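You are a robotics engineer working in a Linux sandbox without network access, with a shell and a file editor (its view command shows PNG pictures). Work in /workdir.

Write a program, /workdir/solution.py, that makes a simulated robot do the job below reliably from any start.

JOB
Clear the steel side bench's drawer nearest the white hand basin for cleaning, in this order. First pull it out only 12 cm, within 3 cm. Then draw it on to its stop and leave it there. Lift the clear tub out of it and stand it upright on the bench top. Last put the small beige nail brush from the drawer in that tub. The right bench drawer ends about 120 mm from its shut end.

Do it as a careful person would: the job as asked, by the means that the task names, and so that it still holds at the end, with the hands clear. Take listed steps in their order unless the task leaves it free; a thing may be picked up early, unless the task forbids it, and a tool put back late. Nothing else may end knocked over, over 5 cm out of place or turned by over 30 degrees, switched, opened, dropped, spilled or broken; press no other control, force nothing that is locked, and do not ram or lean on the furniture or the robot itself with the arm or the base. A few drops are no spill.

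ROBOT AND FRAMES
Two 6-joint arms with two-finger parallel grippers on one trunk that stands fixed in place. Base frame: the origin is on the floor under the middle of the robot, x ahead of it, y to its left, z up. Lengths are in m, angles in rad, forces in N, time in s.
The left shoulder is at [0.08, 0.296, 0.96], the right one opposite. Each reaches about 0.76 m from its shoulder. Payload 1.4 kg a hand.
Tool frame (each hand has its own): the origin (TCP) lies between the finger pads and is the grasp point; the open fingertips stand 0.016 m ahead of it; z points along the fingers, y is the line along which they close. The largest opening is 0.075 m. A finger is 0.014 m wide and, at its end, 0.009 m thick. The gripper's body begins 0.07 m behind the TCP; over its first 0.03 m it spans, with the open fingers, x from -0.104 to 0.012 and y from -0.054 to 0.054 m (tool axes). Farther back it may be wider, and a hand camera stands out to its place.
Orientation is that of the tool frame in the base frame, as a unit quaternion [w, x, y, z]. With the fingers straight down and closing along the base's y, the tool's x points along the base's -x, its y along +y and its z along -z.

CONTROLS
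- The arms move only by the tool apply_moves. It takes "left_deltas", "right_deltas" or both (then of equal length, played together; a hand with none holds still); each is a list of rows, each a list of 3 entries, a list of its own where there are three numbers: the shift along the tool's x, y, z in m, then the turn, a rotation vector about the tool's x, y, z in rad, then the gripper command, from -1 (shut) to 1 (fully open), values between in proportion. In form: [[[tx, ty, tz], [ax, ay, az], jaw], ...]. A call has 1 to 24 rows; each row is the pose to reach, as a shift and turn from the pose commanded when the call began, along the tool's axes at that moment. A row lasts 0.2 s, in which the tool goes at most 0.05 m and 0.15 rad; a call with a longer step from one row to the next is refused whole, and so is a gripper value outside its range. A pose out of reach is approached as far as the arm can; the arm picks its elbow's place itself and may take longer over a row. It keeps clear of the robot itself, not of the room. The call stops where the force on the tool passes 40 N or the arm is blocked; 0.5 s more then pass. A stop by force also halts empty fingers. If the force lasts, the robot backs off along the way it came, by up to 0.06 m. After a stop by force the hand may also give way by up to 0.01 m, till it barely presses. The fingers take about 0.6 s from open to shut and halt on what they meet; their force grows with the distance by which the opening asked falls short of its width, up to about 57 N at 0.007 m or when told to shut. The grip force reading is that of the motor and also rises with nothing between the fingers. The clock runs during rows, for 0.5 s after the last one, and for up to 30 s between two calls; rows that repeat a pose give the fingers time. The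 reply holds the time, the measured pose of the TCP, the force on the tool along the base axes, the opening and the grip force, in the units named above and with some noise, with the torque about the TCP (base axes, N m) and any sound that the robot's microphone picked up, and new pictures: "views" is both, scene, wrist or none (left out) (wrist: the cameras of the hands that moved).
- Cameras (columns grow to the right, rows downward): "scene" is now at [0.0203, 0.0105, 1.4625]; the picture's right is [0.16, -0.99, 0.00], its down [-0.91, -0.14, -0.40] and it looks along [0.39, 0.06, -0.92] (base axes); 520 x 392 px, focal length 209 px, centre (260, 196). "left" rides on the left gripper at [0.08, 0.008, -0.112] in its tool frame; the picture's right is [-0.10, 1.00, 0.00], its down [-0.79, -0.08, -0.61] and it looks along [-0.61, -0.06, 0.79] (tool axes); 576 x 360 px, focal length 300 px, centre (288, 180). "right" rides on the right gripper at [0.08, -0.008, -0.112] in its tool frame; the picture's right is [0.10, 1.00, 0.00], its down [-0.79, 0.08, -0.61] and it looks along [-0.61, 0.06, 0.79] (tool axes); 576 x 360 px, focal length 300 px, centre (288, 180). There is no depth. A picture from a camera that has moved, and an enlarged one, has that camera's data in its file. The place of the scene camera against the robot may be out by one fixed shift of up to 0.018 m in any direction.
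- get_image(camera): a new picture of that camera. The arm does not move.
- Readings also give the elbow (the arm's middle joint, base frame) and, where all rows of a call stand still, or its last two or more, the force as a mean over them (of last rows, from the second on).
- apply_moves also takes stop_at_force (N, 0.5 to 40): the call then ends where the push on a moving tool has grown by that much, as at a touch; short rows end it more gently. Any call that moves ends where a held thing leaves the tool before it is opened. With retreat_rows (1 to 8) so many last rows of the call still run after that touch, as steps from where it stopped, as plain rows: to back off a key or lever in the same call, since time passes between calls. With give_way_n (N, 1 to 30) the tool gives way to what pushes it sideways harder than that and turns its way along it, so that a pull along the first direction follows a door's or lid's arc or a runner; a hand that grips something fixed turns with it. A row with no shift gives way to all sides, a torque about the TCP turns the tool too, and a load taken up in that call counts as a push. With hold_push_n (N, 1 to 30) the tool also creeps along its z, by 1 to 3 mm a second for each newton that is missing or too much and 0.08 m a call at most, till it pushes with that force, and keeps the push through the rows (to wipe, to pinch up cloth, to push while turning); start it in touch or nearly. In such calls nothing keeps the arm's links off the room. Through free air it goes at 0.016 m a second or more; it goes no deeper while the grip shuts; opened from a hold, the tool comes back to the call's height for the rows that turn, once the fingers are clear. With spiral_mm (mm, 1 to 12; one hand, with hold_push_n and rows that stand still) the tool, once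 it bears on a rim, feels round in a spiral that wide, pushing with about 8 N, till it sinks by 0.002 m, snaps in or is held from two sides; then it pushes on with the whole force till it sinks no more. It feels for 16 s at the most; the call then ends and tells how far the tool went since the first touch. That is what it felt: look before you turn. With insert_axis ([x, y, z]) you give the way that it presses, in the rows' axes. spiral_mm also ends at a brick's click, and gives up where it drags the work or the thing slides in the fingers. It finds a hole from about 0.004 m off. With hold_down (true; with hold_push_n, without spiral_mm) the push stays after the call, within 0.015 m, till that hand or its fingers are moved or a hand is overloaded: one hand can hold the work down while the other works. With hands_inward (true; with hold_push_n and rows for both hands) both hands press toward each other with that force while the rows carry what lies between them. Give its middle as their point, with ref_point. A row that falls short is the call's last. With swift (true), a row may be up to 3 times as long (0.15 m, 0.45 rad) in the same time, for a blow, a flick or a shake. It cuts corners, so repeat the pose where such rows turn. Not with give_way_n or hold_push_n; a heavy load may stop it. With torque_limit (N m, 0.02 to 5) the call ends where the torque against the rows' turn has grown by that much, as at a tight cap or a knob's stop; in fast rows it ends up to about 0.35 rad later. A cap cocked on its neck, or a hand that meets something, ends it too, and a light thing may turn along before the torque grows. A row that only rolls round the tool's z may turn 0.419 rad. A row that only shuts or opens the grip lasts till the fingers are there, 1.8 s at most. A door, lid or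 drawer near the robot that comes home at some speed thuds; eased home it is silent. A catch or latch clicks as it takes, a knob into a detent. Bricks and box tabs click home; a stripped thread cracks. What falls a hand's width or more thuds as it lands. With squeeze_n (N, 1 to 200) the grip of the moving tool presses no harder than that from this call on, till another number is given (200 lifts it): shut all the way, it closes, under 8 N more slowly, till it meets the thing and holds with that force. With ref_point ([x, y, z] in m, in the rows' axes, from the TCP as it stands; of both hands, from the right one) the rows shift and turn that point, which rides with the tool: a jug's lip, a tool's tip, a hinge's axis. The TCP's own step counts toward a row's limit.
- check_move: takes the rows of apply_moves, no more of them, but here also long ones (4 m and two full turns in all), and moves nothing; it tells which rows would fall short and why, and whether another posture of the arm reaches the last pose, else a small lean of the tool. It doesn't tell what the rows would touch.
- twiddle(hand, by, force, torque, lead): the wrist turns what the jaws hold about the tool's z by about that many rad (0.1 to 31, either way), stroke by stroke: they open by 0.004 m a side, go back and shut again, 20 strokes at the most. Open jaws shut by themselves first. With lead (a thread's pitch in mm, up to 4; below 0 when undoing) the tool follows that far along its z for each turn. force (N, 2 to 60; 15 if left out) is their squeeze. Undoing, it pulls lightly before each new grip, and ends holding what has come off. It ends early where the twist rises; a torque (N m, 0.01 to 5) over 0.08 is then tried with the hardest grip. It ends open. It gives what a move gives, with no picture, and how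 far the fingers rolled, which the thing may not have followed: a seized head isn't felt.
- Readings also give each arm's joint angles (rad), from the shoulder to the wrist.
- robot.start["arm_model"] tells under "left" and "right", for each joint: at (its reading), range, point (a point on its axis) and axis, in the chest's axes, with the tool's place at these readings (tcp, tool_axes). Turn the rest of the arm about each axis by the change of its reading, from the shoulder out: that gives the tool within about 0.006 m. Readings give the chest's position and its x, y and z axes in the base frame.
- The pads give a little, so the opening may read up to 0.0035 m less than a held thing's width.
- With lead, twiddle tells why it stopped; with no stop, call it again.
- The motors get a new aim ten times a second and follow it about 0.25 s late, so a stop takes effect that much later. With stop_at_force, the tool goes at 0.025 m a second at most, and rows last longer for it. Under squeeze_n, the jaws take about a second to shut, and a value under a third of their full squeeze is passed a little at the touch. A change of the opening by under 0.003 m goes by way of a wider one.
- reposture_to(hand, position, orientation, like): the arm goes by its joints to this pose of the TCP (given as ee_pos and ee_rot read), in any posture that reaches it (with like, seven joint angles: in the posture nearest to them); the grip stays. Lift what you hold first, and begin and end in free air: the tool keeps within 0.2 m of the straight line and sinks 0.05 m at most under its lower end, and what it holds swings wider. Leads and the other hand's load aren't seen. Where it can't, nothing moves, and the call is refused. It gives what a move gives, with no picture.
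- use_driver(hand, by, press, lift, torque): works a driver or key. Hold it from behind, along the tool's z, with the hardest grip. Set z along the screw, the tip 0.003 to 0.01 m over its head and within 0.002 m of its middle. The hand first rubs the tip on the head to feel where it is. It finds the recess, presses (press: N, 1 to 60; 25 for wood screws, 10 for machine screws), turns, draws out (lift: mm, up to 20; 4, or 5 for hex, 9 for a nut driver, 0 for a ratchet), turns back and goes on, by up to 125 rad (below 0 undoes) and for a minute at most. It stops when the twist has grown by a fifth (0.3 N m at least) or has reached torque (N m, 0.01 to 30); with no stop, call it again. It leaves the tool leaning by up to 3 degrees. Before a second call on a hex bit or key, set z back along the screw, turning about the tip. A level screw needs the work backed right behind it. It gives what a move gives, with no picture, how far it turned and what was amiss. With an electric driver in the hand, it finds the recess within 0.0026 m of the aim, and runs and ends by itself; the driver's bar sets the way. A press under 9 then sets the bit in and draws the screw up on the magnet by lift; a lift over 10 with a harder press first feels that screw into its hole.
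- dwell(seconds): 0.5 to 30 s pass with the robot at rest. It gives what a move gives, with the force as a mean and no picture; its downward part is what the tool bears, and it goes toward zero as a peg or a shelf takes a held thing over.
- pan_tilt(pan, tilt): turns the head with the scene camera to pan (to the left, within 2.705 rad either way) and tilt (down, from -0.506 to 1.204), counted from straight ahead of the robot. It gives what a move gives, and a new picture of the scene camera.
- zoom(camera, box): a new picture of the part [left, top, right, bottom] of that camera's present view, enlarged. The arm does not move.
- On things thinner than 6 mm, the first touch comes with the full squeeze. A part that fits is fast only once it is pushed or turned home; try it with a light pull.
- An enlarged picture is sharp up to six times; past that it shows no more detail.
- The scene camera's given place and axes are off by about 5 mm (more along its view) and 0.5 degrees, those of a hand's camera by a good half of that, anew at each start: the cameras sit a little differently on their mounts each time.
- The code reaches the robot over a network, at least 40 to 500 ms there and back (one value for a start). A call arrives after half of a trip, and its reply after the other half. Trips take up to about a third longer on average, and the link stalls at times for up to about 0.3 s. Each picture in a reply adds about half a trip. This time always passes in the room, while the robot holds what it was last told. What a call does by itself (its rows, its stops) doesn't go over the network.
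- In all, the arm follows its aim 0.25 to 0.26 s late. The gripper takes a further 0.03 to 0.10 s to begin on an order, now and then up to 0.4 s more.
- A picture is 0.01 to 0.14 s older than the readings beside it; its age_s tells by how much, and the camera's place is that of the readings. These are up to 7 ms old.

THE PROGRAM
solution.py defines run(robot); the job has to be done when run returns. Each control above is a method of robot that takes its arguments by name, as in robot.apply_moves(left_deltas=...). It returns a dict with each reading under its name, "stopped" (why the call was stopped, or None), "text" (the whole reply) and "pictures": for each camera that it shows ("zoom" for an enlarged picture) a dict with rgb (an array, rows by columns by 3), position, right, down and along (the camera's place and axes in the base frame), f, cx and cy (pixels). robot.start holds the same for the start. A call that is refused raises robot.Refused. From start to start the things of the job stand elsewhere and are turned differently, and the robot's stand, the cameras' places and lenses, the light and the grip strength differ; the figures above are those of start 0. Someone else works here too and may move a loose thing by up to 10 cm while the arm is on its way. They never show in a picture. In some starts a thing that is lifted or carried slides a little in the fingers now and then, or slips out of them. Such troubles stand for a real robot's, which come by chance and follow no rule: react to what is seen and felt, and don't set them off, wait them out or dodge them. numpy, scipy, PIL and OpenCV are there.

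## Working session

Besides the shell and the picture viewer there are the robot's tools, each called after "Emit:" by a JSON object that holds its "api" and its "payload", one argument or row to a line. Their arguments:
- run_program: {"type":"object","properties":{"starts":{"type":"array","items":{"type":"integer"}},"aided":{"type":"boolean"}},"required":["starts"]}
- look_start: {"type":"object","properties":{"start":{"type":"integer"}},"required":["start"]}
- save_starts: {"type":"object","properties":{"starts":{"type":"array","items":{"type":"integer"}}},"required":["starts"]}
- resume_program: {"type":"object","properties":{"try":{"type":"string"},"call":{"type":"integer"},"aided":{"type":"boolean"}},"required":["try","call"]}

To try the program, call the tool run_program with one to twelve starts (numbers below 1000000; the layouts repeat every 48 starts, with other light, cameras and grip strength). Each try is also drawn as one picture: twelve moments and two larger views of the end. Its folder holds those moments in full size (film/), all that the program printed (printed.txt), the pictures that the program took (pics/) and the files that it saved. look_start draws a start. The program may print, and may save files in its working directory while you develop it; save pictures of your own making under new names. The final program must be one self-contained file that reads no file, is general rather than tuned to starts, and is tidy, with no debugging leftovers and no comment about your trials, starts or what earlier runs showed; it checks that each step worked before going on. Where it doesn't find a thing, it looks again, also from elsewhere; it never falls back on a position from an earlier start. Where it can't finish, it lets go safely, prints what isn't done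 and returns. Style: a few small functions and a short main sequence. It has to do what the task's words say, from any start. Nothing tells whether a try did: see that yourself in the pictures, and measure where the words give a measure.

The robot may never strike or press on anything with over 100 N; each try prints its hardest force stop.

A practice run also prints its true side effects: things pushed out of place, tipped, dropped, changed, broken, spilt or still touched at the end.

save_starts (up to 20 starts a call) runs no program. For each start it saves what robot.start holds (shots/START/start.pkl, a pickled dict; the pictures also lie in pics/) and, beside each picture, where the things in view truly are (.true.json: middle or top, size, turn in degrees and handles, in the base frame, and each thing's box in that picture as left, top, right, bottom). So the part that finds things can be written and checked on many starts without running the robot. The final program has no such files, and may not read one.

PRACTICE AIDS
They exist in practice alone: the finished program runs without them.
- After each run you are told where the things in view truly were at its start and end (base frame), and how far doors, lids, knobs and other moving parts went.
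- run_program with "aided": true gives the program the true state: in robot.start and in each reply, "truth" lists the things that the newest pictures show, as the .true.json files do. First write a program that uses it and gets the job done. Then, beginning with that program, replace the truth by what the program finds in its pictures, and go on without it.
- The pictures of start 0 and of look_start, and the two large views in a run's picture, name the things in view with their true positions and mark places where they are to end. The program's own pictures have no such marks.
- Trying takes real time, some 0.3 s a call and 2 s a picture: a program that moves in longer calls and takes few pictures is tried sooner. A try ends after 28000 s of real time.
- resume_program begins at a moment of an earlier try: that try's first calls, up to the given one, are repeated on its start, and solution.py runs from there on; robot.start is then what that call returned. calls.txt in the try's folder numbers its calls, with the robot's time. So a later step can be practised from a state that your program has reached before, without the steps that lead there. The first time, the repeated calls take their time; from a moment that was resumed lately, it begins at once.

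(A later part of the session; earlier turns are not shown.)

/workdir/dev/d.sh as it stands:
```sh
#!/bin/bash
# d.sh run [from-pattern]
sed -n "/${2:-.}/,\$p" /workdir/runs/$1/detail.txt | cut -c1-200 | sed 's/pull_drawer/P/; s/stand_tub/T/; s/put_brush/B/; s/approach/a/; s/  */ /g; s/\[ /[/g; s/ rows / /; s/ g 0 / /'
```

```bash
cd /workdir; dev/d.sh 016_start19 
```

```text
 4 reg 186 [0.4 0.7 0.1] [8. -8. 4.]
 4 bench err [-6. 13. 0.] 0.5 base [-0.556 -0.451]
 16 #4 P.rest.rest.travel l 24 f [-1 0 1] w 0.0750 at [-0.627 0.104 1.08 ] lag [0 4 5] 1 
 21 #5 P.rest.rest.travel r 17 f [1 0 -1] w 0.0747 at [0.011 -0.542 1.086] lag [0 -1 -1] 1 
 21 search plan_pull 137.2 [0.6, -0.7, -0.022]
 21 search plan_pull 0.0 [0.388, -0.144, 0.0]
 27 #6 P.travel r 20 f [-4 -5 4] w 0.0401 at [-0.013 -0.097 0.788] lag [-3 0 -1] 1 
 27 reg 123 [0.8 0. 0.3 0.7 1.6 0.4] [-15. 5. 1.]
 29 #8 P.move r 7 f [-6 -8 5] w 0.0401 at [-0.007 -0.051 0.772] lag [-3 0 -6] 1 
 29 reg 123 [0.9 0.1 0.4 0.7 1.7 0.5] [-15. 6. 1.]
 31 #10 P.move r 2 f [-4 -6 3] w 0.0401 at [-0.008 -0.043 0.765] lag [-2 1 -6] 1 
 33 #11 P.move r 6 f [-5 -8 4] w 0.0401 at [-0.001 -0.005 0.749] lag [-1 0 -6] 1 
 35 #12 P.take r 5 f [-1 -4 3] w 0.0092 g 56 at [0. -0.004 0.749] lag [-2 0 -6] 1 
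 38 #13 P.move r 15 f [3 7 0] w 0.0092 g 56 at [0.003 -0.116 0.749] lag [-6 -8 -6] 2 
 40 #14 P.move r 2 f [2 6 -1] w 0.0092 g 56 at [0.003 -0.126 0.749] lag [-8 -6 -6] 3 
 41 #15 P.release r 2 f [0 1 -1] w 0.0092 g 56 at [0.003 -0.126 0.749] lag [0 0 0] 0 
 42 #16 P.release r 5 f [0 0 0] w 0.0399 at [0.003 -0.126 0.749] lag [0 0 0] 0 
 44 #17 P.move r 5 f [2 2 -4] w 0.0399 at [-0.005 -0.158 0.753] lag [2 0 9] 1 
 49 #18 P.rest.rest.travel r 20 f [2 1 0] w 0.0399 at [0.014 -0.541 1.088] lag [-2 -1 -2] 1 
 49 reg 159 [0.3 0.7 0.1] [2. 2. 4.]
 49 drawer [48.088 0.122] 0.1192
 49 reg 166 [0.2 0.7 0.1] [2. 2. 5.]
 49 drawer [46.501 0.124] 0.1192
 49 search plan_pull 814.4 [0.8, -0.7, -0.022]
 49 search plan_pull 0.0 [0.453, 0.007, 0.0]
 56 #21 P.travel r 18 f [1 -2 0] w 0.0399 at [0.002 -0.221 0.795] lag [-1 2 -1] 0 
 56 reg 147 [0.8 0. 0. 0.9 1.8 0.8] [-14. 2. 1.]
 58 #23 P.move r 7 f [-4 -4 4] w 0.0399 at [-0.001 -0.175 0.773] lag [0 2 -2] 0 
 58 reg 144 [0.8 0.1 0. 1. 1.5 0.5] [-14. 1. 1.]
 60 #25 P.move r 2 f [-6 -6 5] w 0.0399 at [0.001 -0.164 0.769] lag [0 1 -4] 0 
 61 #26 P.move r 5 f [-4 -5 2] w 0.0399 at [0.001 -0.129 0.751] lag [-1 0 -5] 1 
 63 #27 P.take r 5 f [-3 -3 2] w 0.0098 g 56 at [0.002 -0.128 0.749] lag [-2 0 -4] 1 
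 71 #29 P.move r 6 f [3 5 0] w 0.0098 g 56 at [0.004 -0.358 0.749] lag [-4 -7 -4] 1 
 72 #30 P.move r 1 f [3 5 0] w 0.0098 g 56 at [0.004 -0.364 0.749] lag [-4 -7 -4] 1 
 72 #31 P.move r 1 f [1 5 0] w 0.0098 g 56 at [0.004 -0.372 0.749] lag [-4 -7 -4] 1 
 73 #32 P.move r 1 f [4 10 0] w 0.0098 g 56 at [0.004 -0.374 0.749] lag [-4 -12 -4] 1 
 74 #33 P.release r 2 f [0 0 0] w 0.0098 g 56 at [0.003 -0.372 0.749] lag [1 -1 0] 0 
 76 #34 P.release r 5 f [0 1 0] w 0.0396 at [0.003 -0.373 0.749] lag [1 -1 0] 0 
 78 #35 P.move r 5 f [-1 2 -1] w 0.0396 at [0.003 -0.404 0.758] lag [1 -1 6] 1 
 82 #36 P.rest.rest.travel r 17 f [-1 -1 -3] w 0.0396 at [0.013 -0.542 1.082] lag [-2 -1 4] 1 
 82 reg 195 [0.2 0.7 0.1] [3. 5. 2.]
 82 drawer [41.983 0.362] 0.36
 82 reg 201 [0.2 0.6 0. ] [3. 6. 1.]
 82 find clear tub head 0.682 0.62 [0.053 -0.041 0.682] 12 err [-4. -3. 1.] 0 tilt 0
 82 reg 163 [0.2 0.6 0. ] [2. 6. 1.]
 82 find clear tub head 0.86 0.23 [0.018 0.058 0.86 ] 90 err [-39. 96. 179.] 78 tilt 0
 82 reg 191 [0.2 0.6 0. ] [2. 6. 1.]
 82 find nail brush head 0.682 0.61 [-0.121 -0.245 0.682] 42 err [-1. 1. 1.] 0 tilt 0
 82 reg 161 [0.2 0.6 0. ] [2. 6. 1.]
 82 find nail brush head 0.86 0.11 [0.286 0.018 0.86 ] 99 err [406. 264. 179.] 57 tilt 0
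 82 reg 163 [0.1 0.5 0. ] [2. 6. 1.]
 82 search plan_tub 1016.4 [0.0, 1.1, 0.014, -0.078, 0.122, 0.816, 0.206]
 82 search plan_tub 3.3 [4.521, 0.953, 0.014, -0.096, 0.1, -0.372, 0.419]
 82 search plan_tub 10.5 [-0.088, -0.073, -0.704, 0.52, 0.897, 0.018, -0.107, 0.078, 0.183, 0.267]
 82 search plan_tub 2.8 [0.046, -0.136, -0.545, 0.515, 0.874, 0.014, -0.096, 0.095, -0.307, 0.45]
 82 search plan_tub 844.8 [0.0, 1.1, 0.014, 0.536]
 82 search plan_tub 1.7 [1.406, 1.03, 0.014, 3.999]
 82 search plan_survey 0.1 [0.023, 0.497, 0.331]
 116 #43 T.a.survey.travel r 17 f [-6 -10 -2] w 0.0748 at [-0.013 -0.161 0.901] lag [-1 2 -4] 1 
 116 reg 98 [0.7 0.5 0.4 -0.1 1.5 0.5] [-11. 4. 5.]
 116 find clear tub hand 0.682 0.65 [0.049 -0.043 0.682] 12 err [-8. -5. 1.] 0 tilt 0
 121 #45 T.a.travel r 12 f [2 4 1] w 0.0548 at [0.028 -0.123 0.856] lag [-2 0 -3] 1 
 121 reg 70 [0.4 0.4 0.1 -0.1 0.8 -0.4] [-4. 6. -2.]
 121 find clear tub hand 0.682 0.44 [0.053 -0.045 0.682] 12 err [-4. -7. 1.] 0 tilt 0
 121 reg 150 [0.1 0.5 -0. ] [2. 7. 0.]
 121 find clear tub head 0.682 0.42 [0.055 -0.041 0.682] 12 err [-2. -3. 1.] 0 tilt 0
 125 #48 T.a.move r 2 f [0 -1 0] w 0.0548 at [0.026 -0.125 0.841] lag [-2 1 9] 1 
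 126 #49 T.a.move r 2 f [2 2 -3] w 0.0548 at [0.025 -0.126 0.849] lag [-1 3 13] 1 
 127 #50 T.a.move r 1 f [0 -2 -2] w 0.0548 at [0.025 -0.124 0.852] lag [0 3 13] 1 
 131 #51 T.a.move r 13 f [-6 -13 2] w 0.0548 at [0.072 -0.109 0.786] lag [2 -1 -5] 0 
 132 #52 T.a.move r 3 f [-4 -5 2] w 0.0548 at [0.075 -0.112 0.772] lag [0 -3 -9] 1 
 133 #53 T.a.move r 1 f [2 5 -1] w 0.0548 at [0.075 -0.115 0.763] lag [-1 -1 -4] 1 
 134 #54 T.a.move r 1 f [2 3 -1] w 0.0548 at [0.073 -0.114 0.763] lag [0 -1 1] 1 
 136 #55 T.take r 5 f [0 1 -1] w 0.0167 g 56 at [0.075 -0.111 0.763] lag [-2 -4 1] 2 | in hand [25 78 19] foot 0.680 tilt 2
 138 #56 T.lift r 6 f [4 10 -6] w 0.0167 g 57 at [0.067 -0.124 0.777] lag [6 10 31] 4 | in hand [27 76 20] foot 0.677 tilt 7
 139 #57 T.move r 6 f [3 7 -5] w 0.0167 g 56 at [0.068 -0.177 0.773] lag [12 15 35] 7 | in hand [28 77 18] foot 0.678 tilt 5
 143 #58 T.move r 16 f [-4 -6 -6] w 0.0167 g 56 at [0.079 -0.164 0.996] lag [8 8 25] 6 | in hand [28 77 18] foot 0.911 tilt 2
 148 #59 T.move r 19 f [-5 -16 -5] w 0.0167 g 56 at [-0.045 0.037 0.991] lag [0 10 42] 8 | in hand [30 71 25] foot 0.881 tilt 20
 149 #60 T.move r 2 f [0 -3 -4] w 0.0167 g 56 at [-0.054 0.043 0.996] lag [0 5 54] 9 | in hand [31 71 25] foot 0.879 tilt 22
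 150 #61 T.move r 1 f [4 14 -2] w 0.0167 g 56 at [-0.053 0.04 0.999] lag [0 4 63] 9 | in hand [31 72 25] foot 0.880 tilt 23
 154 #62 T.settle r 15 f [-1 -5 1] w 0.0167 g 56 at [-0.054 0.036 0.965] lag [0 2 -2] 1 | in hand [28 72 24] foot 0.850 tilt 23
 154 #63 T.release r 1 f [0 1 0] w 0.0167 g 56 at [-0.053 0.036 0.966] lag [0 0 0] 0 | in hand [28 72 25] foot 0.850 tilt 23
 157 #64 T.release r 5 f [0 0 0] w 0.0548 at [-0.053 0.036 0.965] lag [0 0 0] 0 
 160 #65 T.move r 11 f [2 8 -1] w 0.0548 at [-0.087 -0.008 1.021] lag [-2 -3 7] 0 
 166 #66 T.find.rest.rest.travel r 22 f [3 2 2] w 0.0548 at [0.015 -0.541 1.088] lag [-3 -2 -3] 1 
 166 reg 200 [0.1 0.5 -0. ] [2. 7. 0.]
 166 find clear tub head 0.682 0.17 [0.035 -0.029 0.682] 0 err [125. -127. -178.] -51 tilt 0
 166 reg 167 [0.1 0.5 -0. ] [1. 7. 0.]
 166 find clear tub head 0.86 0.49 [-0.092 0.096 0.86 ] 51 err [-2. -2. 0.] 0 tilt 0
 166 reg 204 [0.1 0.5 -0. ] [1. 7. 0.]
 166 find clear tub head 0.682 0.16 [0.149 -0.037 0.682] 90 err [239. -135. -178.] 39 tilt 0
 166 reg 169 [0.1 0.5 -0. ] [1. 7. 0.]
 166 find clear tub head 0.86 0.49 [-0.092 0.096 0.86 ] 51 err [-2. -2. 0.] 0 tilt 0
 166 reg 204 [0.1 0.5 -0. ] [1. 7. -0.]
 166 find nail brush head 0.682 0.61 [-0.121 -0.245 0.682] 42 err [-1. 1. 1.] 0 tilt 0
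 166 reg 167 [0.1 0.5 -0. ] [1. 7. -0.]
 166 find nail brush head 0.86 0.07 [0.23 -0.012 0.86 ] 138 err [350. 234. 179.] -84 tilt 0
 166 search plan_brush 7.8 [-0.89, -0.3, 0.534, -0.243, 0.009, 0.032]
 166 search plan_brush 0.9 [-0.884, -0.223, 0.066, 0.068, 0.033, 0.028]
 166 search plan_release 1.3 [-0.209, 1.243, 0.014, -0.011, 0.006, 0.081]
 166 search plan_release 1.2 [0.268, 1.419, 0.013, -0.031, -0.021, 0.078]
 166 search plan_survey 0.0 [0.024, 0.2, 0.33]
 189 #73 B.a.survey.travel r 15 f [-2 -4 -1] w 0.0746 at [-0.153 -0.317 0.928] lag [0 0 0] 0 
 189 reg 128 [0.6 0.7 -0. 0.1 1.4 0.4] [0. 15. -1.]
 189 find nail brush hand 0.682 0.63 [-0.119 -0.243 0.682] 39 err [1. 3. 1.] -3 tilt 0
 194 #75 B.a.travel r 14 f [-3 -3 0] w 0.0595 at [-0.098 -0.227 0.822] lag [3 0 -2] 1 
 194 reg 154 [1. 0.5 0.1 0.2 1.5 0.5] [-1. 16. -0.]
 194 find nail brush hand 0.682 0.58 [-0.121 -0.243 0.682] 39 err [-1. 3. 1.] -3 tilt 0
 194 reg 180 [0.1 0.5 -0. ] [1. 7. -0.]
 194 find nail brush head 0.682 0.39 [-0.121 -0.245 0.682] 45 err [-1. 1. 1.] 3 tilt 0
 198 #78 B.a.move r 1 f [-1 -2 0] w 0.0595 at [-0.094 -0.228 0.822] lag [2 0 -3] 1 
 201 #79 B.a.move r 14 f [-4 -4 1] w 0.0595 at [-0.092 -0.224 0.711] lag [1 1 -4] 1 
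 203 #80 B.take r 5 f [-1 -2 2] w 0.0352 g 55 at [-0.091 -0.223 0.711] lag [0 0 -4] 1 | in hand [38 -11 10] foot 0.681 tilt 2
 203 search plan_release 1.1 [0.263, 1.381, 0.03, -0.028, -0.016, 0.075]
 206 #81 B.lift r 2 f [3 6 -3] w 0.0350 g 55 at [-0.092 -0.225 0.712] lag [1 3 9] 1 | in hand [38 -10 11] foot 0.681 tilt 2
 209 #82 B.move r 14 f [0 1 -2] w 0.0350 g 55 at [-0.095 -0.23 0.82 ] lag [2 3 12] 1 | in hand [39 -11 11] foot 0.788 tilt 2
 212 #83 B.move r 9 f [-1 0 -1] w 0.0350 g 55 at [-0.094 -0.227 0.94 ] lag [1 0 1] 0 | in hand [39 -11 11] foot 0.908 tilt 2
 222 #85 B.travel r 15 f [-2 -6 0] w 0.0343 g 51 at [-0.108 0.061 1.05 ] lag [4 2 1] 1 | in hand [40 -9 11] foot 0.955 tilt 74
 222 reg 0 [1. 0.5 0.1 0.2 1.5 0.5] [-1. 16. -0.]
 222 find clear tub hand 0.86 0.21 [-0.066 0.374 0.86 ] 90 err [24. 276. 0.] 39 tilt 0
 222 reg 112 [0.1 0.4 -0. ] [0. 7. -0.]
 222 find clear tub head 0.86 0.43 [-0.09 0.096 0.86 ] 51 err [-0. -2. 0.] 0 tilt 0
 227 #88 B.move r 1 f [-4 -15 -4] w 0.0343 g 51 at [-0.104 0.064 1.048] lag [5 2 4] 1 | in hand [40 -10 11] foot 0.953 tilt 75
 230 #89 B.move r 10 f [-1 2 2] w 0.0343 g 51 at [-0.102 0.066 0.978] lag [3 0 -4] 1 | in hand [41 -9 12] foot 0.883 tilt 76
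 231 #90 B.move r 2 f [1 9 0] w 0.0343 g 51 at [-0.103 0.063 0.967] lag [3 0 0] 1 | in hand [41 -9 11] foot 0.871 tilt 75
 232 #91 B.release r 1 f [2 7 1] w 0.0343 g 51 at [-0.105 0.062 0.962] lag [2 1 4] 1 | in hand [42 -11 12] foot 0.867 tilt 75
 233 #92 B.release r 5 f [0 4 0] w 0.0501 at [-0.104 0.062 0.963] lag [1 1 4] 1 
 236 #93 B.move r 12 f [-2 -6 -4] w 0.0501 at [-0.103 0.064 1.044] lag [0 -1 12] 1 
 242 #94 B.T.find.rest.rest.travel r 23 f [1 2 1] w 0.0501 at [0.015 -0.54 1.089] lag [-3 -2 -3] 1 
 242 reg 207 [0.1 0.4 -0. ] [0. 7. -0.]
 242 find clear tub head 0.682 0.17 [0.035 -0.029 0.682] 0 err [126. -127. -178.] -51 tilt 0
 242 reg 166 [0.1 0.4 -0. ] [0. 7. -0.]
 242 find clear tub head 0.86 0.46 [-0.092 0.096 0.86 ] 51 err [-1. -2. 0.] 0 tilt 0
 242 reg 210 [0.1 0.4 -0. ] [-0. 8. -0.]
 242 find nail brush head 0.682 0.00 [-0.185 -0.315 0.682] 0 err [-94. -362. -182.] -82 tilt 90
 242 reg 168 [0.1 0.4 -0. ] [-0. 8. -0.]
 242 find nail brush head 0.86 0.46 [-0.068 0.066 0.86 ] 48 err [23. 19. -4.] -34 tilt 90
 242 reg 209 [0.1 0.4 -0. ] [-0. 8. -0.]
 242 drawer [39.321 0.36 ] 0.36
```

```bash
cd /workdir; dev/d.sh 016_start44 'find clear' | grep -v ' reg ' | cut -c1-150
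```

```text
 94 find clear tub head 0.682 0.64 [0.043 -0.183 0.682] 21 err [-3. 0. 1.] 1 tilt 0
 94 find clear tub head 0.86 0.23 [0.282 0.014 0.86 ] 120 err [236. 197. 179.] -80 tilt 0
 94 find nail brush head 0.682 0.49 [-0.135 -0.163 0.682] 141 err [-1. -0. 1.] 0 tilt 0
 94 find nail brush head 0.86 0.08 [0.252 -0.006 0.86 ] 132 err [386. 157. 179.] -9 tilt 0
 94 search plan_tub 3508.9 [0.379, 1.1, 0.014, -0.084, 0.07, 0.411, 0.32]
 94 search plan_tub 27.5 [0.157, 1.1, 0.015, -0.106, 0.07, 0.656, 0.322]
 94 search plan_tub 127.8 [-0.09, -0.085, -0.572, 0.443, 1.1, 0.014, -0.22, 0.088, -0.016, 0.023]
 94 search plan_tub 6.6 [0.031, -0.164, -0.753, 0.358, 0.933, 0.016, -0.09, 0.07, -0.367, 0.45]
 94 search plan_tub 4588.1 [0.0, 1.1, 0.014, 0.536]
 94 search plan_tub 28.2 [4.362, 0.553, 0.014, 0.0]
 94 FAILED there is no safe way to move the tub
 94 find clear tub head 0.682 0.64 [0.043 -0.183 0.682] 21 err [-3. 0. 1.] 1 tilt 0
 94 find clear tub head 0.86 0.22 [0.276 0.01 0.86 ] 120 err [230. 193. 179.] -80 tilt 0
 94 find nail brush head 0.682 0.49 [-0.135 -0.163 0.682] 141 err [-1. -0. 1.] 0 tilt 0
 94 find nail brush head 0.86 0.03 [0.208 0. 0.86 ] 114 err [342. 163. 179.] -27 tilt 0
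 94 search plan_tub 3499.0 [0.0, 1.1, 0.014, -0.085, 0.07, 0.602, 0.425]
 94 search plan_tub 24.4 [0.24, 1.1, 0.014, -0.11, 0.07, 0.633, 0.339]
 94 search plan_tub 126.0 [-0.09, -0.074, -0.563, 0.98, 1.1, 0.014, -0.22, 0.081, -0.066, 0.033]
 94 search plan_tub 5.9 [0.015, -0.159, -0.716, 0.98, 0.94, 0.015, -0.098, 0.07, -0.463, 0.45]
 94 search plan_tub 3905.5 [0.245, 1.1, 0.014, 0.605]
 94 search plan_tub 26.6 [4.551, 0.546, 0.014, 0.121]
 94 FAILED there is no safe way to move the tub
 94 find clear tub head 0.682 0.64 [0.043 -0.183 0.682] 21 err [-3. 0. 1.] 1 tilt 0
 94 find clear tub head 0.86 0.23 [0.28 0.014 0.86 ] 120 err [234. 197. 179.] -80 tilt 0
 94 find nail brush head 0.682 0.49 [-0.135 -0.163 0.682] 141 err [-1. -0. 1.] 0 tilt 0
 94 find nail brush head 0.86 0.05 [0.22 0.008 0.86 ] 123 err [354. 171. 179.] -18 tilt 0
 94 search plan_tub 3500.6 [0.509, 1.1, 0.014, -0.081, 0.075, 0.619, 0.446]
 94 search plan_tub 25.5 [0.563, 1.1, 0.014, -0.062, 0.07, 0.546, 0.4]
 94 search plan_tub 165.2 [-0.09, -0.09, -0.586, 0.987, 1.1, 0.022, -0.181, 0.103, 0.05, 0.193]
 94 search plan_tub 6.0 [0.015, -0.152, -0.847, 0.947, 0.966, 0.014, -0.081, 0.07, -0.35, 0.45]
 94 search plan_tub 4192.1 [0.0, 1.1, 0.014, 0.143]
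 94 search plan_tub 28.0 [4.743, 0.552, 0.014, 0.016]
 94 FAILED there is no safe way to move the tub
 94 find clear tub head 0.682 0.64 [0.043 -0.183 0.682] 21 err [-3. 0. 1.] 1 tilt 0
 94 find clear tub head 0.86 0.23 [0.28 0.014 0.86 ] 120 err [234. 197. 179.] -80 tilt 0
 94 find nail brush head 0.682 0.49 [-0.135 -0.161 0.682] 135 err [-1. 2. 1.] -6 tilt 0
 94 find nail brush head 0.86 0.08 [0.26 0. 0.86] 129 err [394. 163. 179.] -12 tilt 0
 94 search plan_tub 3513.5 [0.594, 1.1, 0.014, -0.076, 0.109, 0.441, 0.45]
 94 search plan_tub 24.0 [0.496, 1.1, 0.014, -0.045, 0.072, 0.338, 0.446]
 94 search plan_tub 128.7 [-0.09, -0.078, -0.565, 0.594, 1.1, 0.014, -0.208, 0.137, 0.399, 0.362]
 94 search plan_tub 6.5 [0.01, -0.119, -0.345, 0.741, 1.017, 0.014, -0.082, 0.07, -0.429, 0.441]
 94 search plan_tub 3544.2 [0.0, 1.1, 0.014, 0.405]
 94 search plan_tub 15.6 [0.93, 1.1, 0.022, 0.111]
 94 FAILED there is no safe way to move the tub
 94 find clear tub head 0.682 0.64 [0.043 -0.183 0.682] 21 err [-3. 0. 1.] 1 tilt 0
 94 find clear tub head 0.86 0.23 [0.28 0.014 0.86 ] 120 err [234. 197. 179.] -80 tilt 0
 94 find nail brush head 0.682 0.49 [-0.135 -0.163 0.682] 141 err [-1. -0. 1.] 0 tilt 0
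 94 find nail brush head 0.86 0.07 [0.256 -0.006 0.86 ] 126 err [390. 157. 179.] -15 tilt 0
 94 search plan_tub 3502.8 [0.312, 1.1, 0.014, -0.093, 0.081, 0.712, 0.439]
 94 search plan_tub 24.0 [0.285, 1.1, 0.014, -0.058, 0.07, 0.239, 0.419]
 94 search plan_tub 125.6 [-0.09, -0.077, -0.551, 0.296, 1.1, 0.014, -0.192, 0.077, -0.125, 0.1]
 94 search plan_tub 10.1 [0.028, -0.083, 0.417, -0.276, 1.1, 0.017, -0.059, 0.07, 0.292, 0.45]
 94 search plan_tub 7175.5 [0.0, 1.1, 0.014, 0.136]
 94 search plan_tub 4.9 [0.986, 1.1, 0.014, 0.732]
 94 search plan_survey 0.0 [-0.022, 0.387, 0.331]
 242 #66 T.a.survey.travel r 16 f [-9 -10 -3] w 0.0747 at [-0.038 -0.266 0.916] lag [-2 3 -5] 1 
 242 find clear tub hand 0.682 0.63 [0.041 -0.183 0.682] 21 err [-5. 0. 1.] 1 tilt 0
 248 #68 T.a.travel r 13 f [1 1 2] w 0.0545 at [-0.021 -0.126 0.853] lag [-1 -2 -8] 1 
 248 find clear tub hand 0.682 0.36 [0.037 -0.187 0.682] 21 err [-9. -4. 1.] 1 tilt 0
 248 find clear tub head 0.682 0.19 [-0.099 -0.115 0.682] 0 err [-145. 68. 1.] -20 tilt 0
 253 #71 T.a.move r 2 f [-5 -8 2] w 0.0545 at [-0.022 -0.129 0.842] lag [0 -1 -5] 1 
 257 #72 T.a.move r 12 f [-9 -11 4] w 0.0545 at [0.027 -0.108 0.77 ] lag [1 -1 -7] 1 
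 259 #73 T.take r 5 f [-4 -5 2] w 0.0167 g 59 at [0.029 -0.11 0.771] lag [-1 1 -9] 1 | in hand [40 -65 11] foot 0.681 tilt 1
 261 #74 T.lift r 6 f [3 4 -1] w 0.0164 g 59 at [0.025 -0.111 0.793] lag [3 2 14] 1 | in hand [60 -65 20] foot 0.681 tilt 1
 262 #75 T.move r 2 f [-1 -2 1] w 0.0164 g 59 at [0.026 -0.111 0.792] lag [6 3 7] 2 | in hand [59 -65 19] foot 0.681 tilt 1
 264 #76 T.move r 1 f [-2 -4 2] w 0.0164 g 59 at [0.029 -0.11 0.791] lag [7 4 7] 3 | in hand [60 -65 18] foot 0.681 tilt 0
 268 #77 T.move r 18 f [-4 -4 1] w 0.0164 g 59 at [-0.033 -0.051 0.794] lag [1 5 5] 2 | in hand [59 -74 17] foot 0.680 tilt 1
 270 #78 T.settle r 5 f [-6 -8 5] w 0.0164 g 60 at [-0.033 -0.048 0.79 ] lag [-6 -2 -19] 2 | in hand [59 -76 17] foot 0.681 tilt 0
 272 #79 T.release r 3 f [2 3 -1] w 0.0164 g 60 at [-0.032 -0.047 0.791] lag [-1 -1 -1] 0 | in hand [60 -74 18] foot 0.681 tilt 0
 274 #80 T.release r 5 f [1 1 1] w 0.0552 at [-0.032 -0.047 0.791] lag [-1 -1 -1] 0 
 277 #81 T.move r 12 f [1 3 -2] w 0.0552 at [-0.05 -0.1 0.858] lag [2 -1 7] 1 
 282 #82 T.find.rest.rest.travel r 19 f [1 3 2] w 0.0552 at [-0.084 -0.532 1.088] lag [-3 -2 -3] 1 
 282 find clear tub head 0.682 0.64 [0.037 -0.077 0.682] 75 err [-2. -1. 1.] 1 tilt 0
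 282 find clear tub head 0.86 0.23 [0.278 0.012 0.86 ] 120 err [239. 88. 179.] 46 tilt 0
 282 find nail brush head 0.682 0.49 [-0.135 -0.163 0.682] 141 err [-1. -0. 1.] 0 tilt 0
 282 find nail brush head 0.86 0.10 [0.246 -0.014 0.86 ] 141 err [380. 149. 179.] 0 tilt 0
 282 search plan_tub 3341.1 [7.954, 1.1, 0.014, -0.205, 0.106, 0.067, 0.13]
 282 search plan_tub 6.9 [0.204, 1.034, 0.014, -0.049, 0.074, 0.255, 0.45]
 282 search plan_tub 150.1 [-0.09, -0.094, -0.552, 0.448, 1.1, 0.019, -0.096, 0.073, -0.186, 0.439]
 282 search plan_tub 5.1 [-0.003, -0.093, -0.53, 0.833, 0.952, 0.014, -0.074, 0.074, -0.339, 0.443]
 282 search plan_tub 4861.9 [7.999, 1.1, 0.014, 1.254]
 282 search plan_tub 3.2 [0.0, 0.978, 0.014, 1.836]
 282 search plan_survey 0.1 [0.024, 0.516, 0.33]
 316 #88 T.a.survey.travel r 14 f [-8 -10 -3] w 0.0750 at [-0.046 -0.19 0.899] lag [0 2 -5] 0 
 316 find clear tub hand 0.682 0.63 [0.039 -0.079 0.682] 75 err [0. -3. 1.] 1 tilt 0
 322 #90 T.a.travel r 9 f [-3 -4 3] w 0.0551 at [-0.043 -0.096 0.86 ] lag [0 -2 -8] 1 
 322 find clear tub hand 0.682 0.41 [0.043 -0.083 0.682] 75 err [4. -7. 1.] 1 tilt 0
 322 find clear tub head 0.682 0.39 [0.037 -0.079 0.682] 72 err [-2. -3. 1.] -2 tilt 0
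 327 #93 T.a.move r 2 f [1 1 2] w 0.0551 at [-0.043 -0.098 0.85 ] lag [1 -3 -7] 1 
 330 #94 T.a.move r 12 f [-5 -7 2] w 0.0551 at [-0.026 -0.054 0.768] lag [-3 1 -7] 1 
 331 #95 T.a.move r 1 f [-4 -7 2] w 0.0551 at [-0.03 -0.049 0.769] lag [-3 0 -8] 1 
 334 #96 T.take r 5 f [-4 -4 2] w 0.0169 g 59 at [-0.026 -0.048 0.77 ] lag [-6 -1 -9] 2 | in hand [36 -69 16] foot 0.681 tilt 1
 336 #97 T.lift r 6 f [4 4 -4] w 0.0172 g 59 at [-0.033 -0.055 0.78 ] lag [0 7 25] 2 | in hand [40 -68 17] foot 0.678 tilt 4
 338 #98 T.move r 4 f [6 7 -5] w 0.0171 g 59 at [-0.037 -0.079 0.78 ] lag [11 7 29] 4 | in hand [40 -65 18] foot 0.678 tilt 4
 339 #99 T.move r 2 f [0 1 -5] w 0.0171 g 59 at [-0.03 -0.084 0.779] lag [14 13 40] 6 | in hand [39 -64 19] foot 0.679 tilt 4
 342 #100 T.move r 13 f [0 0 -2] w 0.0168 g 59 at [-0.069 -0.106 0.809] lag [10 10 21] 6 | in hand [47 -65 23] foot 0.696 tilt 6
 344 #101 T.move r 2 f [-2 -2 -1] w 0.0168 g 59 at [-0.071 -0.11 0.794] lag [7 12 16] 5 | in hand [48 -67 22] foot 0.687 tilt 4
 346 #102 T.settle r 7 f [-1 -3 2] w 0.0168 g 59 at [-0.07 -0.108 0.782] lag [-3 0 -12] 1 | in hand [46 -69 21] foot 0.680 tilt 3
 347 #103 T.release r 2 f [4 2 0] w 0.0168 g 59 at [-0.069 -0.109 0.782] lag [-1 0 0] 0 | in hand [46 -68 21] foot 0.680 tilt 3
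 350 #104 T.release r 5 f [-1 -1 -1] w 0.0547 at [-0.07 -0.109 0.782] lag [0 1 0] 0 
 353 #105 T.move r 13 f [0 1 -2] w 0.0547 at [-0.055 -0.156 0.852] lag [3 1 13] 2 
 359 #106 T.find.rest.rest.travel r 20 f [3 0 4] w 0.0547 at [-0.088 -0.532 1.086] lag [1 -1 -1] 1 
 359 find clear tub head 0.682 0.62 [-0.005 -0.091 0.682] 114 err [-2. -2. 1.] 1 tilt 0
 359 find clear tub head 0.86 0.23 [0.274 0.01 0.86 ] 120 err [277. 99. 179.] 7 tilt 0
 359 find nail brush head 0.682 0.49 [-0.135 -0.163 0.682] 141 err [-1. -1. 1.] 0 tilt 0
 359 find nail brush head 0.86 0.06 [0.242 0.016 0.86 ] 102 err [376. 178. 179.] -39 tilt 0
 359 search plan_tub 1637.3 [3.728, 1.1, 0.014, -0.087, 0.071, 0.648, 0.409]
 359 search plan_tub 4.6 [7.924, 0.998, 0.014, -0.058, 0.076, -0.342, 0.448]
 359 search plan_tub 131.4 [-0.09, -0.073, -0.535, 0.979, 1.1, 0.014, -0.223, 0.148, 0.564, 0.449]
 359 search plan_tub 5.5 [0.003, -0.108, -0.53, 0.522, 0.959, 0.014, -0.086, 0.07, -0.43, 0.386]
 359 search plan_tub 2084.0 [3.194, 1.1, 0.014, 1.004]
 359 search plan_tub 0.4 [7.585, 0.75, 0.027, 1.604]
 359 search plan_survey 0.1 [-0.007, 0.429, 0.33]
 393 #112 T.a.survey.travel r 16 f [-4 -8 -1] w 0.0749 at [-0.078 -0.189 0.909] lag [-1 0 -3] 1 
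 393 find clear tub hand 0.682 0.65 [-0.003 -0.089 0.682] 114 err [-0. 0. 1.] 1 tilt 0
 399 #114 T.a.travel r 13 f [5 6 -1] w 0.0544 at [-0.008 -0.179 0.847] lag [2 0 4] 1 
 399 find clear tub hand 0.682 0.47 [-0.005 -0.089 0.682] 111 err [-2. 0. 1.] -2 tilt 0
 399 find clear tub head 0.682 0.53 [-0.005 -0.091 0.682] 114 err [-2. -2. 1.] 1 tilt 0
 404 #117 T.a.move r 1 f [1 4 -1] w 0.0544 at [-0.007 -0.179 0.846] lag [3 0 8] 1 
 406 #118 T.a.move r 1 f [5 8 -3] w 0.0544 at [-0.006 -0.179 0.852] lag [2 0 7] 1 
 409 #119 T.a.move r 13 f [-4 -5 4] w 0.0544 at [0.039 -0.159 0.779] lag [3 1 -4] 1 
 411 #120 T.a.move r 2 f [-5 -6 2] w 0.0544 at [0.041 -0.157 0.769] lag [2 -1 -5] 1 
 413 #121 T.take r 5 f [-2 -2 1] w 0.0168 g 59 at [0.042 -0.155 0.772] lag [1 -3 -8] 1 | in hand [42 81 11] foot 0.681 tilt 1
 415 #122 T.lift r 6 f [4 7 -6] w 0.0168 g 59 at [0.037 -0.162 0.782] lag [6 5 26] 3 | in hand [45 80 11] foot 0.678 tilt 4
 417 #123 T.move r 3 f [6 7 -6] w 0.0167 g 59 at [0.038 -0.185 0.781] lag [10 10 31] 5 | in hand [46 80 11] foot 0.678 tilt 4
 421 #124 T.move r 17 f [-6 -7 -8] w 0.0167 g 58 at [0.046 -0.179 0.983] lag [7 8 43] 7 | in hand [50 76 6] foot 0.879 tilt 4
 425 #125 T.move r 15 f [-1 -5 -2] w 0.0167 g 59 at [-0.013 0.001 1.017] lag [-1 8 44] 8 | in hand [47 75 8] foot 0.891 tilt 24
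 429 #126 T.settle r 14 f [1 2 0] w 0.0167 g 59 at [-0.019 0.001 0.976] lag [-3 1 -3] 1 | in hand [45 76 10] foot 0.850 tilt 26
 430 #127 T.release r 1 f [0 0 0] w 0.0167 g 59 at [-0.018 0. 0.976] lag [0 0 0] 0 | in hand [45 77 10] foot 0.850 tilt 26
 432 #128 T.release r 5 f [1 2 0] w 0.0547 at [-0.018 -0. 0.975] lag [-1 1 1] 0 
 435 #129 T.move r 11 f [4 6 0] w 0.0547 at [-0.059 -0.042 1.023] lag [-2 0 9] 1 
 440 #130 T.find.rest.rest.travel r 17 f [2 1 2] w 0.0547 at [-0.085 -0.534 1.089] lag [-2 0 -4] 1 
 440 find clear tub head 0.682 0.22 [0.165 -0.239 0.682] 0 err [223. -307. -178.] 46 tilt 0
 440 find clear tub head 0.86 0.42 [-0.064 0.062 0.86 ] 132 err [-6. -6. 0.] -2 tilt 0
 440 find clear tub head 0.682 0.21 [0.165 -0.239 0.682] 0 err [223. -307. -178.] 46 tilt 0
 440 find clear tub head 0.86 0.43 [-0.064 0.062 0.86 ] 132 err [-6. -6. 0.] -2 tilt 0
 440 find nail brush head 0.682 0.49 [-0.135 -0.163 0.682] 141 err [-1. -1. 1.] 0 tilt 0
 440 find nail brush head 0.86 0.01 [0.232 -0.05 0.86 ] 6 err [366. 112. 179.] 45 tilt 0
 440 search plan_brush 16.0 [0.983, 0.274, 0.828, 0.396, -0.031, 0.028]
 440 search plan_brush 0.1 [0.067, -0.037, -0.068, 0.164, 0.024, 0.022]
 440 search plan_release 5.3 [-1.801, 1.499, -0.217, 0.04, 0.021, 0.125]
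 440 search plan_release 1.5 [-1.36, 1.462, 0.012, -0.028, 0.025, 0.089]
 440 search plan_survey 0.0 [0.021, 0.217, 0.33]
 464 #137 B.a.survey.travel r 12 f [-6 -10 -3] w 0.0749 at [-0.173 -0.236 0.929] lag [-1 1 -2] 1 
 464 find nail brush hand 0.682 0.55 [-0.135 -0.163 0.682] 135 err [-1. -1. 1.] -6 tilt 0
 471 #139 B.a.travel r 21 f [-6 -8 0] w 0.0599 at [-0.119 -0.19 0.821] lag [-3 1 -6] 1 
 471 find nail brush hand 0.682 0.59 [-0.133 -0.159 0.682] 141 err [1. 3. 1.] 0 tilt 0
 471 find nail brush head 0.682 0.44 [-0.135 -0.161 0.682] 129 err [-1. 1. 1.] -12 tilt 0
 476 #142 B.a.move r 1 f [0 -3 2] w 0.0599 at [-0.123 -0.189 0.817] lag [-3 0 -7] 1 
 479 #143 B.a.move r 14 f [-2 -2 2] w 0.0599 at [-0.119 -0.182 0.705] lag [-2 1 -6] 0 
 481 #144 B.take r 5 f [-2 -3 3] w 0.0360 g 58 at [-0.118 -0.18 0.705] lag [-3 0 -6] 0 | in hand [24 -2 9] foot 0.681 tilt 1
 481 search plan_release 1.5 [-1.226, 1.472, 0.004, -0.025, 0.024, 0.088]
 484 #145 B.lift r 2 f [2 1 -2] w 0.0360 g 59 at [-0.12 -0.182 0.706] lag [-1 2 8] 0 | in hand [24 -2 9] foot 0.681 tilt 0
 488 #146 B.move r 14 f [0 1 -2] w 0.0360 g 59 at [-0.123 -0.193 0.81 ] lag [-2 4 13] 1 | in hand [24 -5 9] foot 0.783 tilt 1
 491 #147 B.move r 10 f [1 2 -1] w 0.0360 g 58 at [-0.122 -0.192 0.937] lag [-2 3 6] 1 | in hand [23 -8 8] foot 0.911 tilt 1
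 500 #149 B.travel r 11 f [-3 -9 -1] w 0.0360 g 58 at [-0.067 0.019 1.048] lag [-1 4 5] 1 | in hand [24 -1 7] foot 0.974 tilt 86
 500 find clear tub hand 0.86 0.12 [-0.248 0.412 0.86 ] 150 err [-190. 344. 0.] 16 tilt 0
 500 find clear tub head 0.86 0.34 [-0.062 0.062 0.86 ] 135 err [-4. -6. 0.] 1 tilt 0
 506 #152 B.move r 1 f [-8 -14 -4] w 0.0358 g 58 at [-0.07 0.025 1.054] lag [0 3 3] 1 | in hand [24 0 6] foot 0.982 tilt 88
 509 #153 B.move r 11 f [-3 -6 1] w 0.0358 g 57 at [-0.07 0.025 0.977] lag [1 2 -2] 1 | in hand [23 0 9] foot 0.905 tilt 88
 510 #154 B.release r 1 f [2 3 0] w 0.0358 g 58 at [-0.07 0.024 0.975] lag [0 1 3] 1 | in hand [24 0 8] foot 0.901 tilt 87
 512 #155 B.release r 5 f [0 0 0] w 0.0499 at [-0.07 0.024 0.975] lag [0 1 3] 1 
 516 #156 B.move r 12 f [0 -1 -2] w 0.0499 at [-0.069 0.026 1.056] lag [-1 -1 12] 1 
 522 #157 B.T.find.rest.rest.travel r 22 f [3 1 4] w 0.0499 at [-0.085 -0.531 1.089] lag [-2 -3 -4] 0 
 522 find clear tub head 0.682 0.23 [0.165 -0.239 0.682] 0 err [222. -306. -178.] 46 tilt 0
 522 find clear tub head 0.86 0.42 [-0.064 0.062 0.86 ] 132 err [-7. -5. 0.] -2 tilt 0
 522 find nail brush head 0.682 0.00 [-0.185 -0.315 0.682] 0 err [-137. -336. -175.] 17 tilt 81
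 522 find nail brush head 0.86 0.50 [-0.01 0.042 0.86 ] 30 err [38. 21. 3.] 47 tilt 81
 522 drawer [49.473 0.36 ] 0.3599
```

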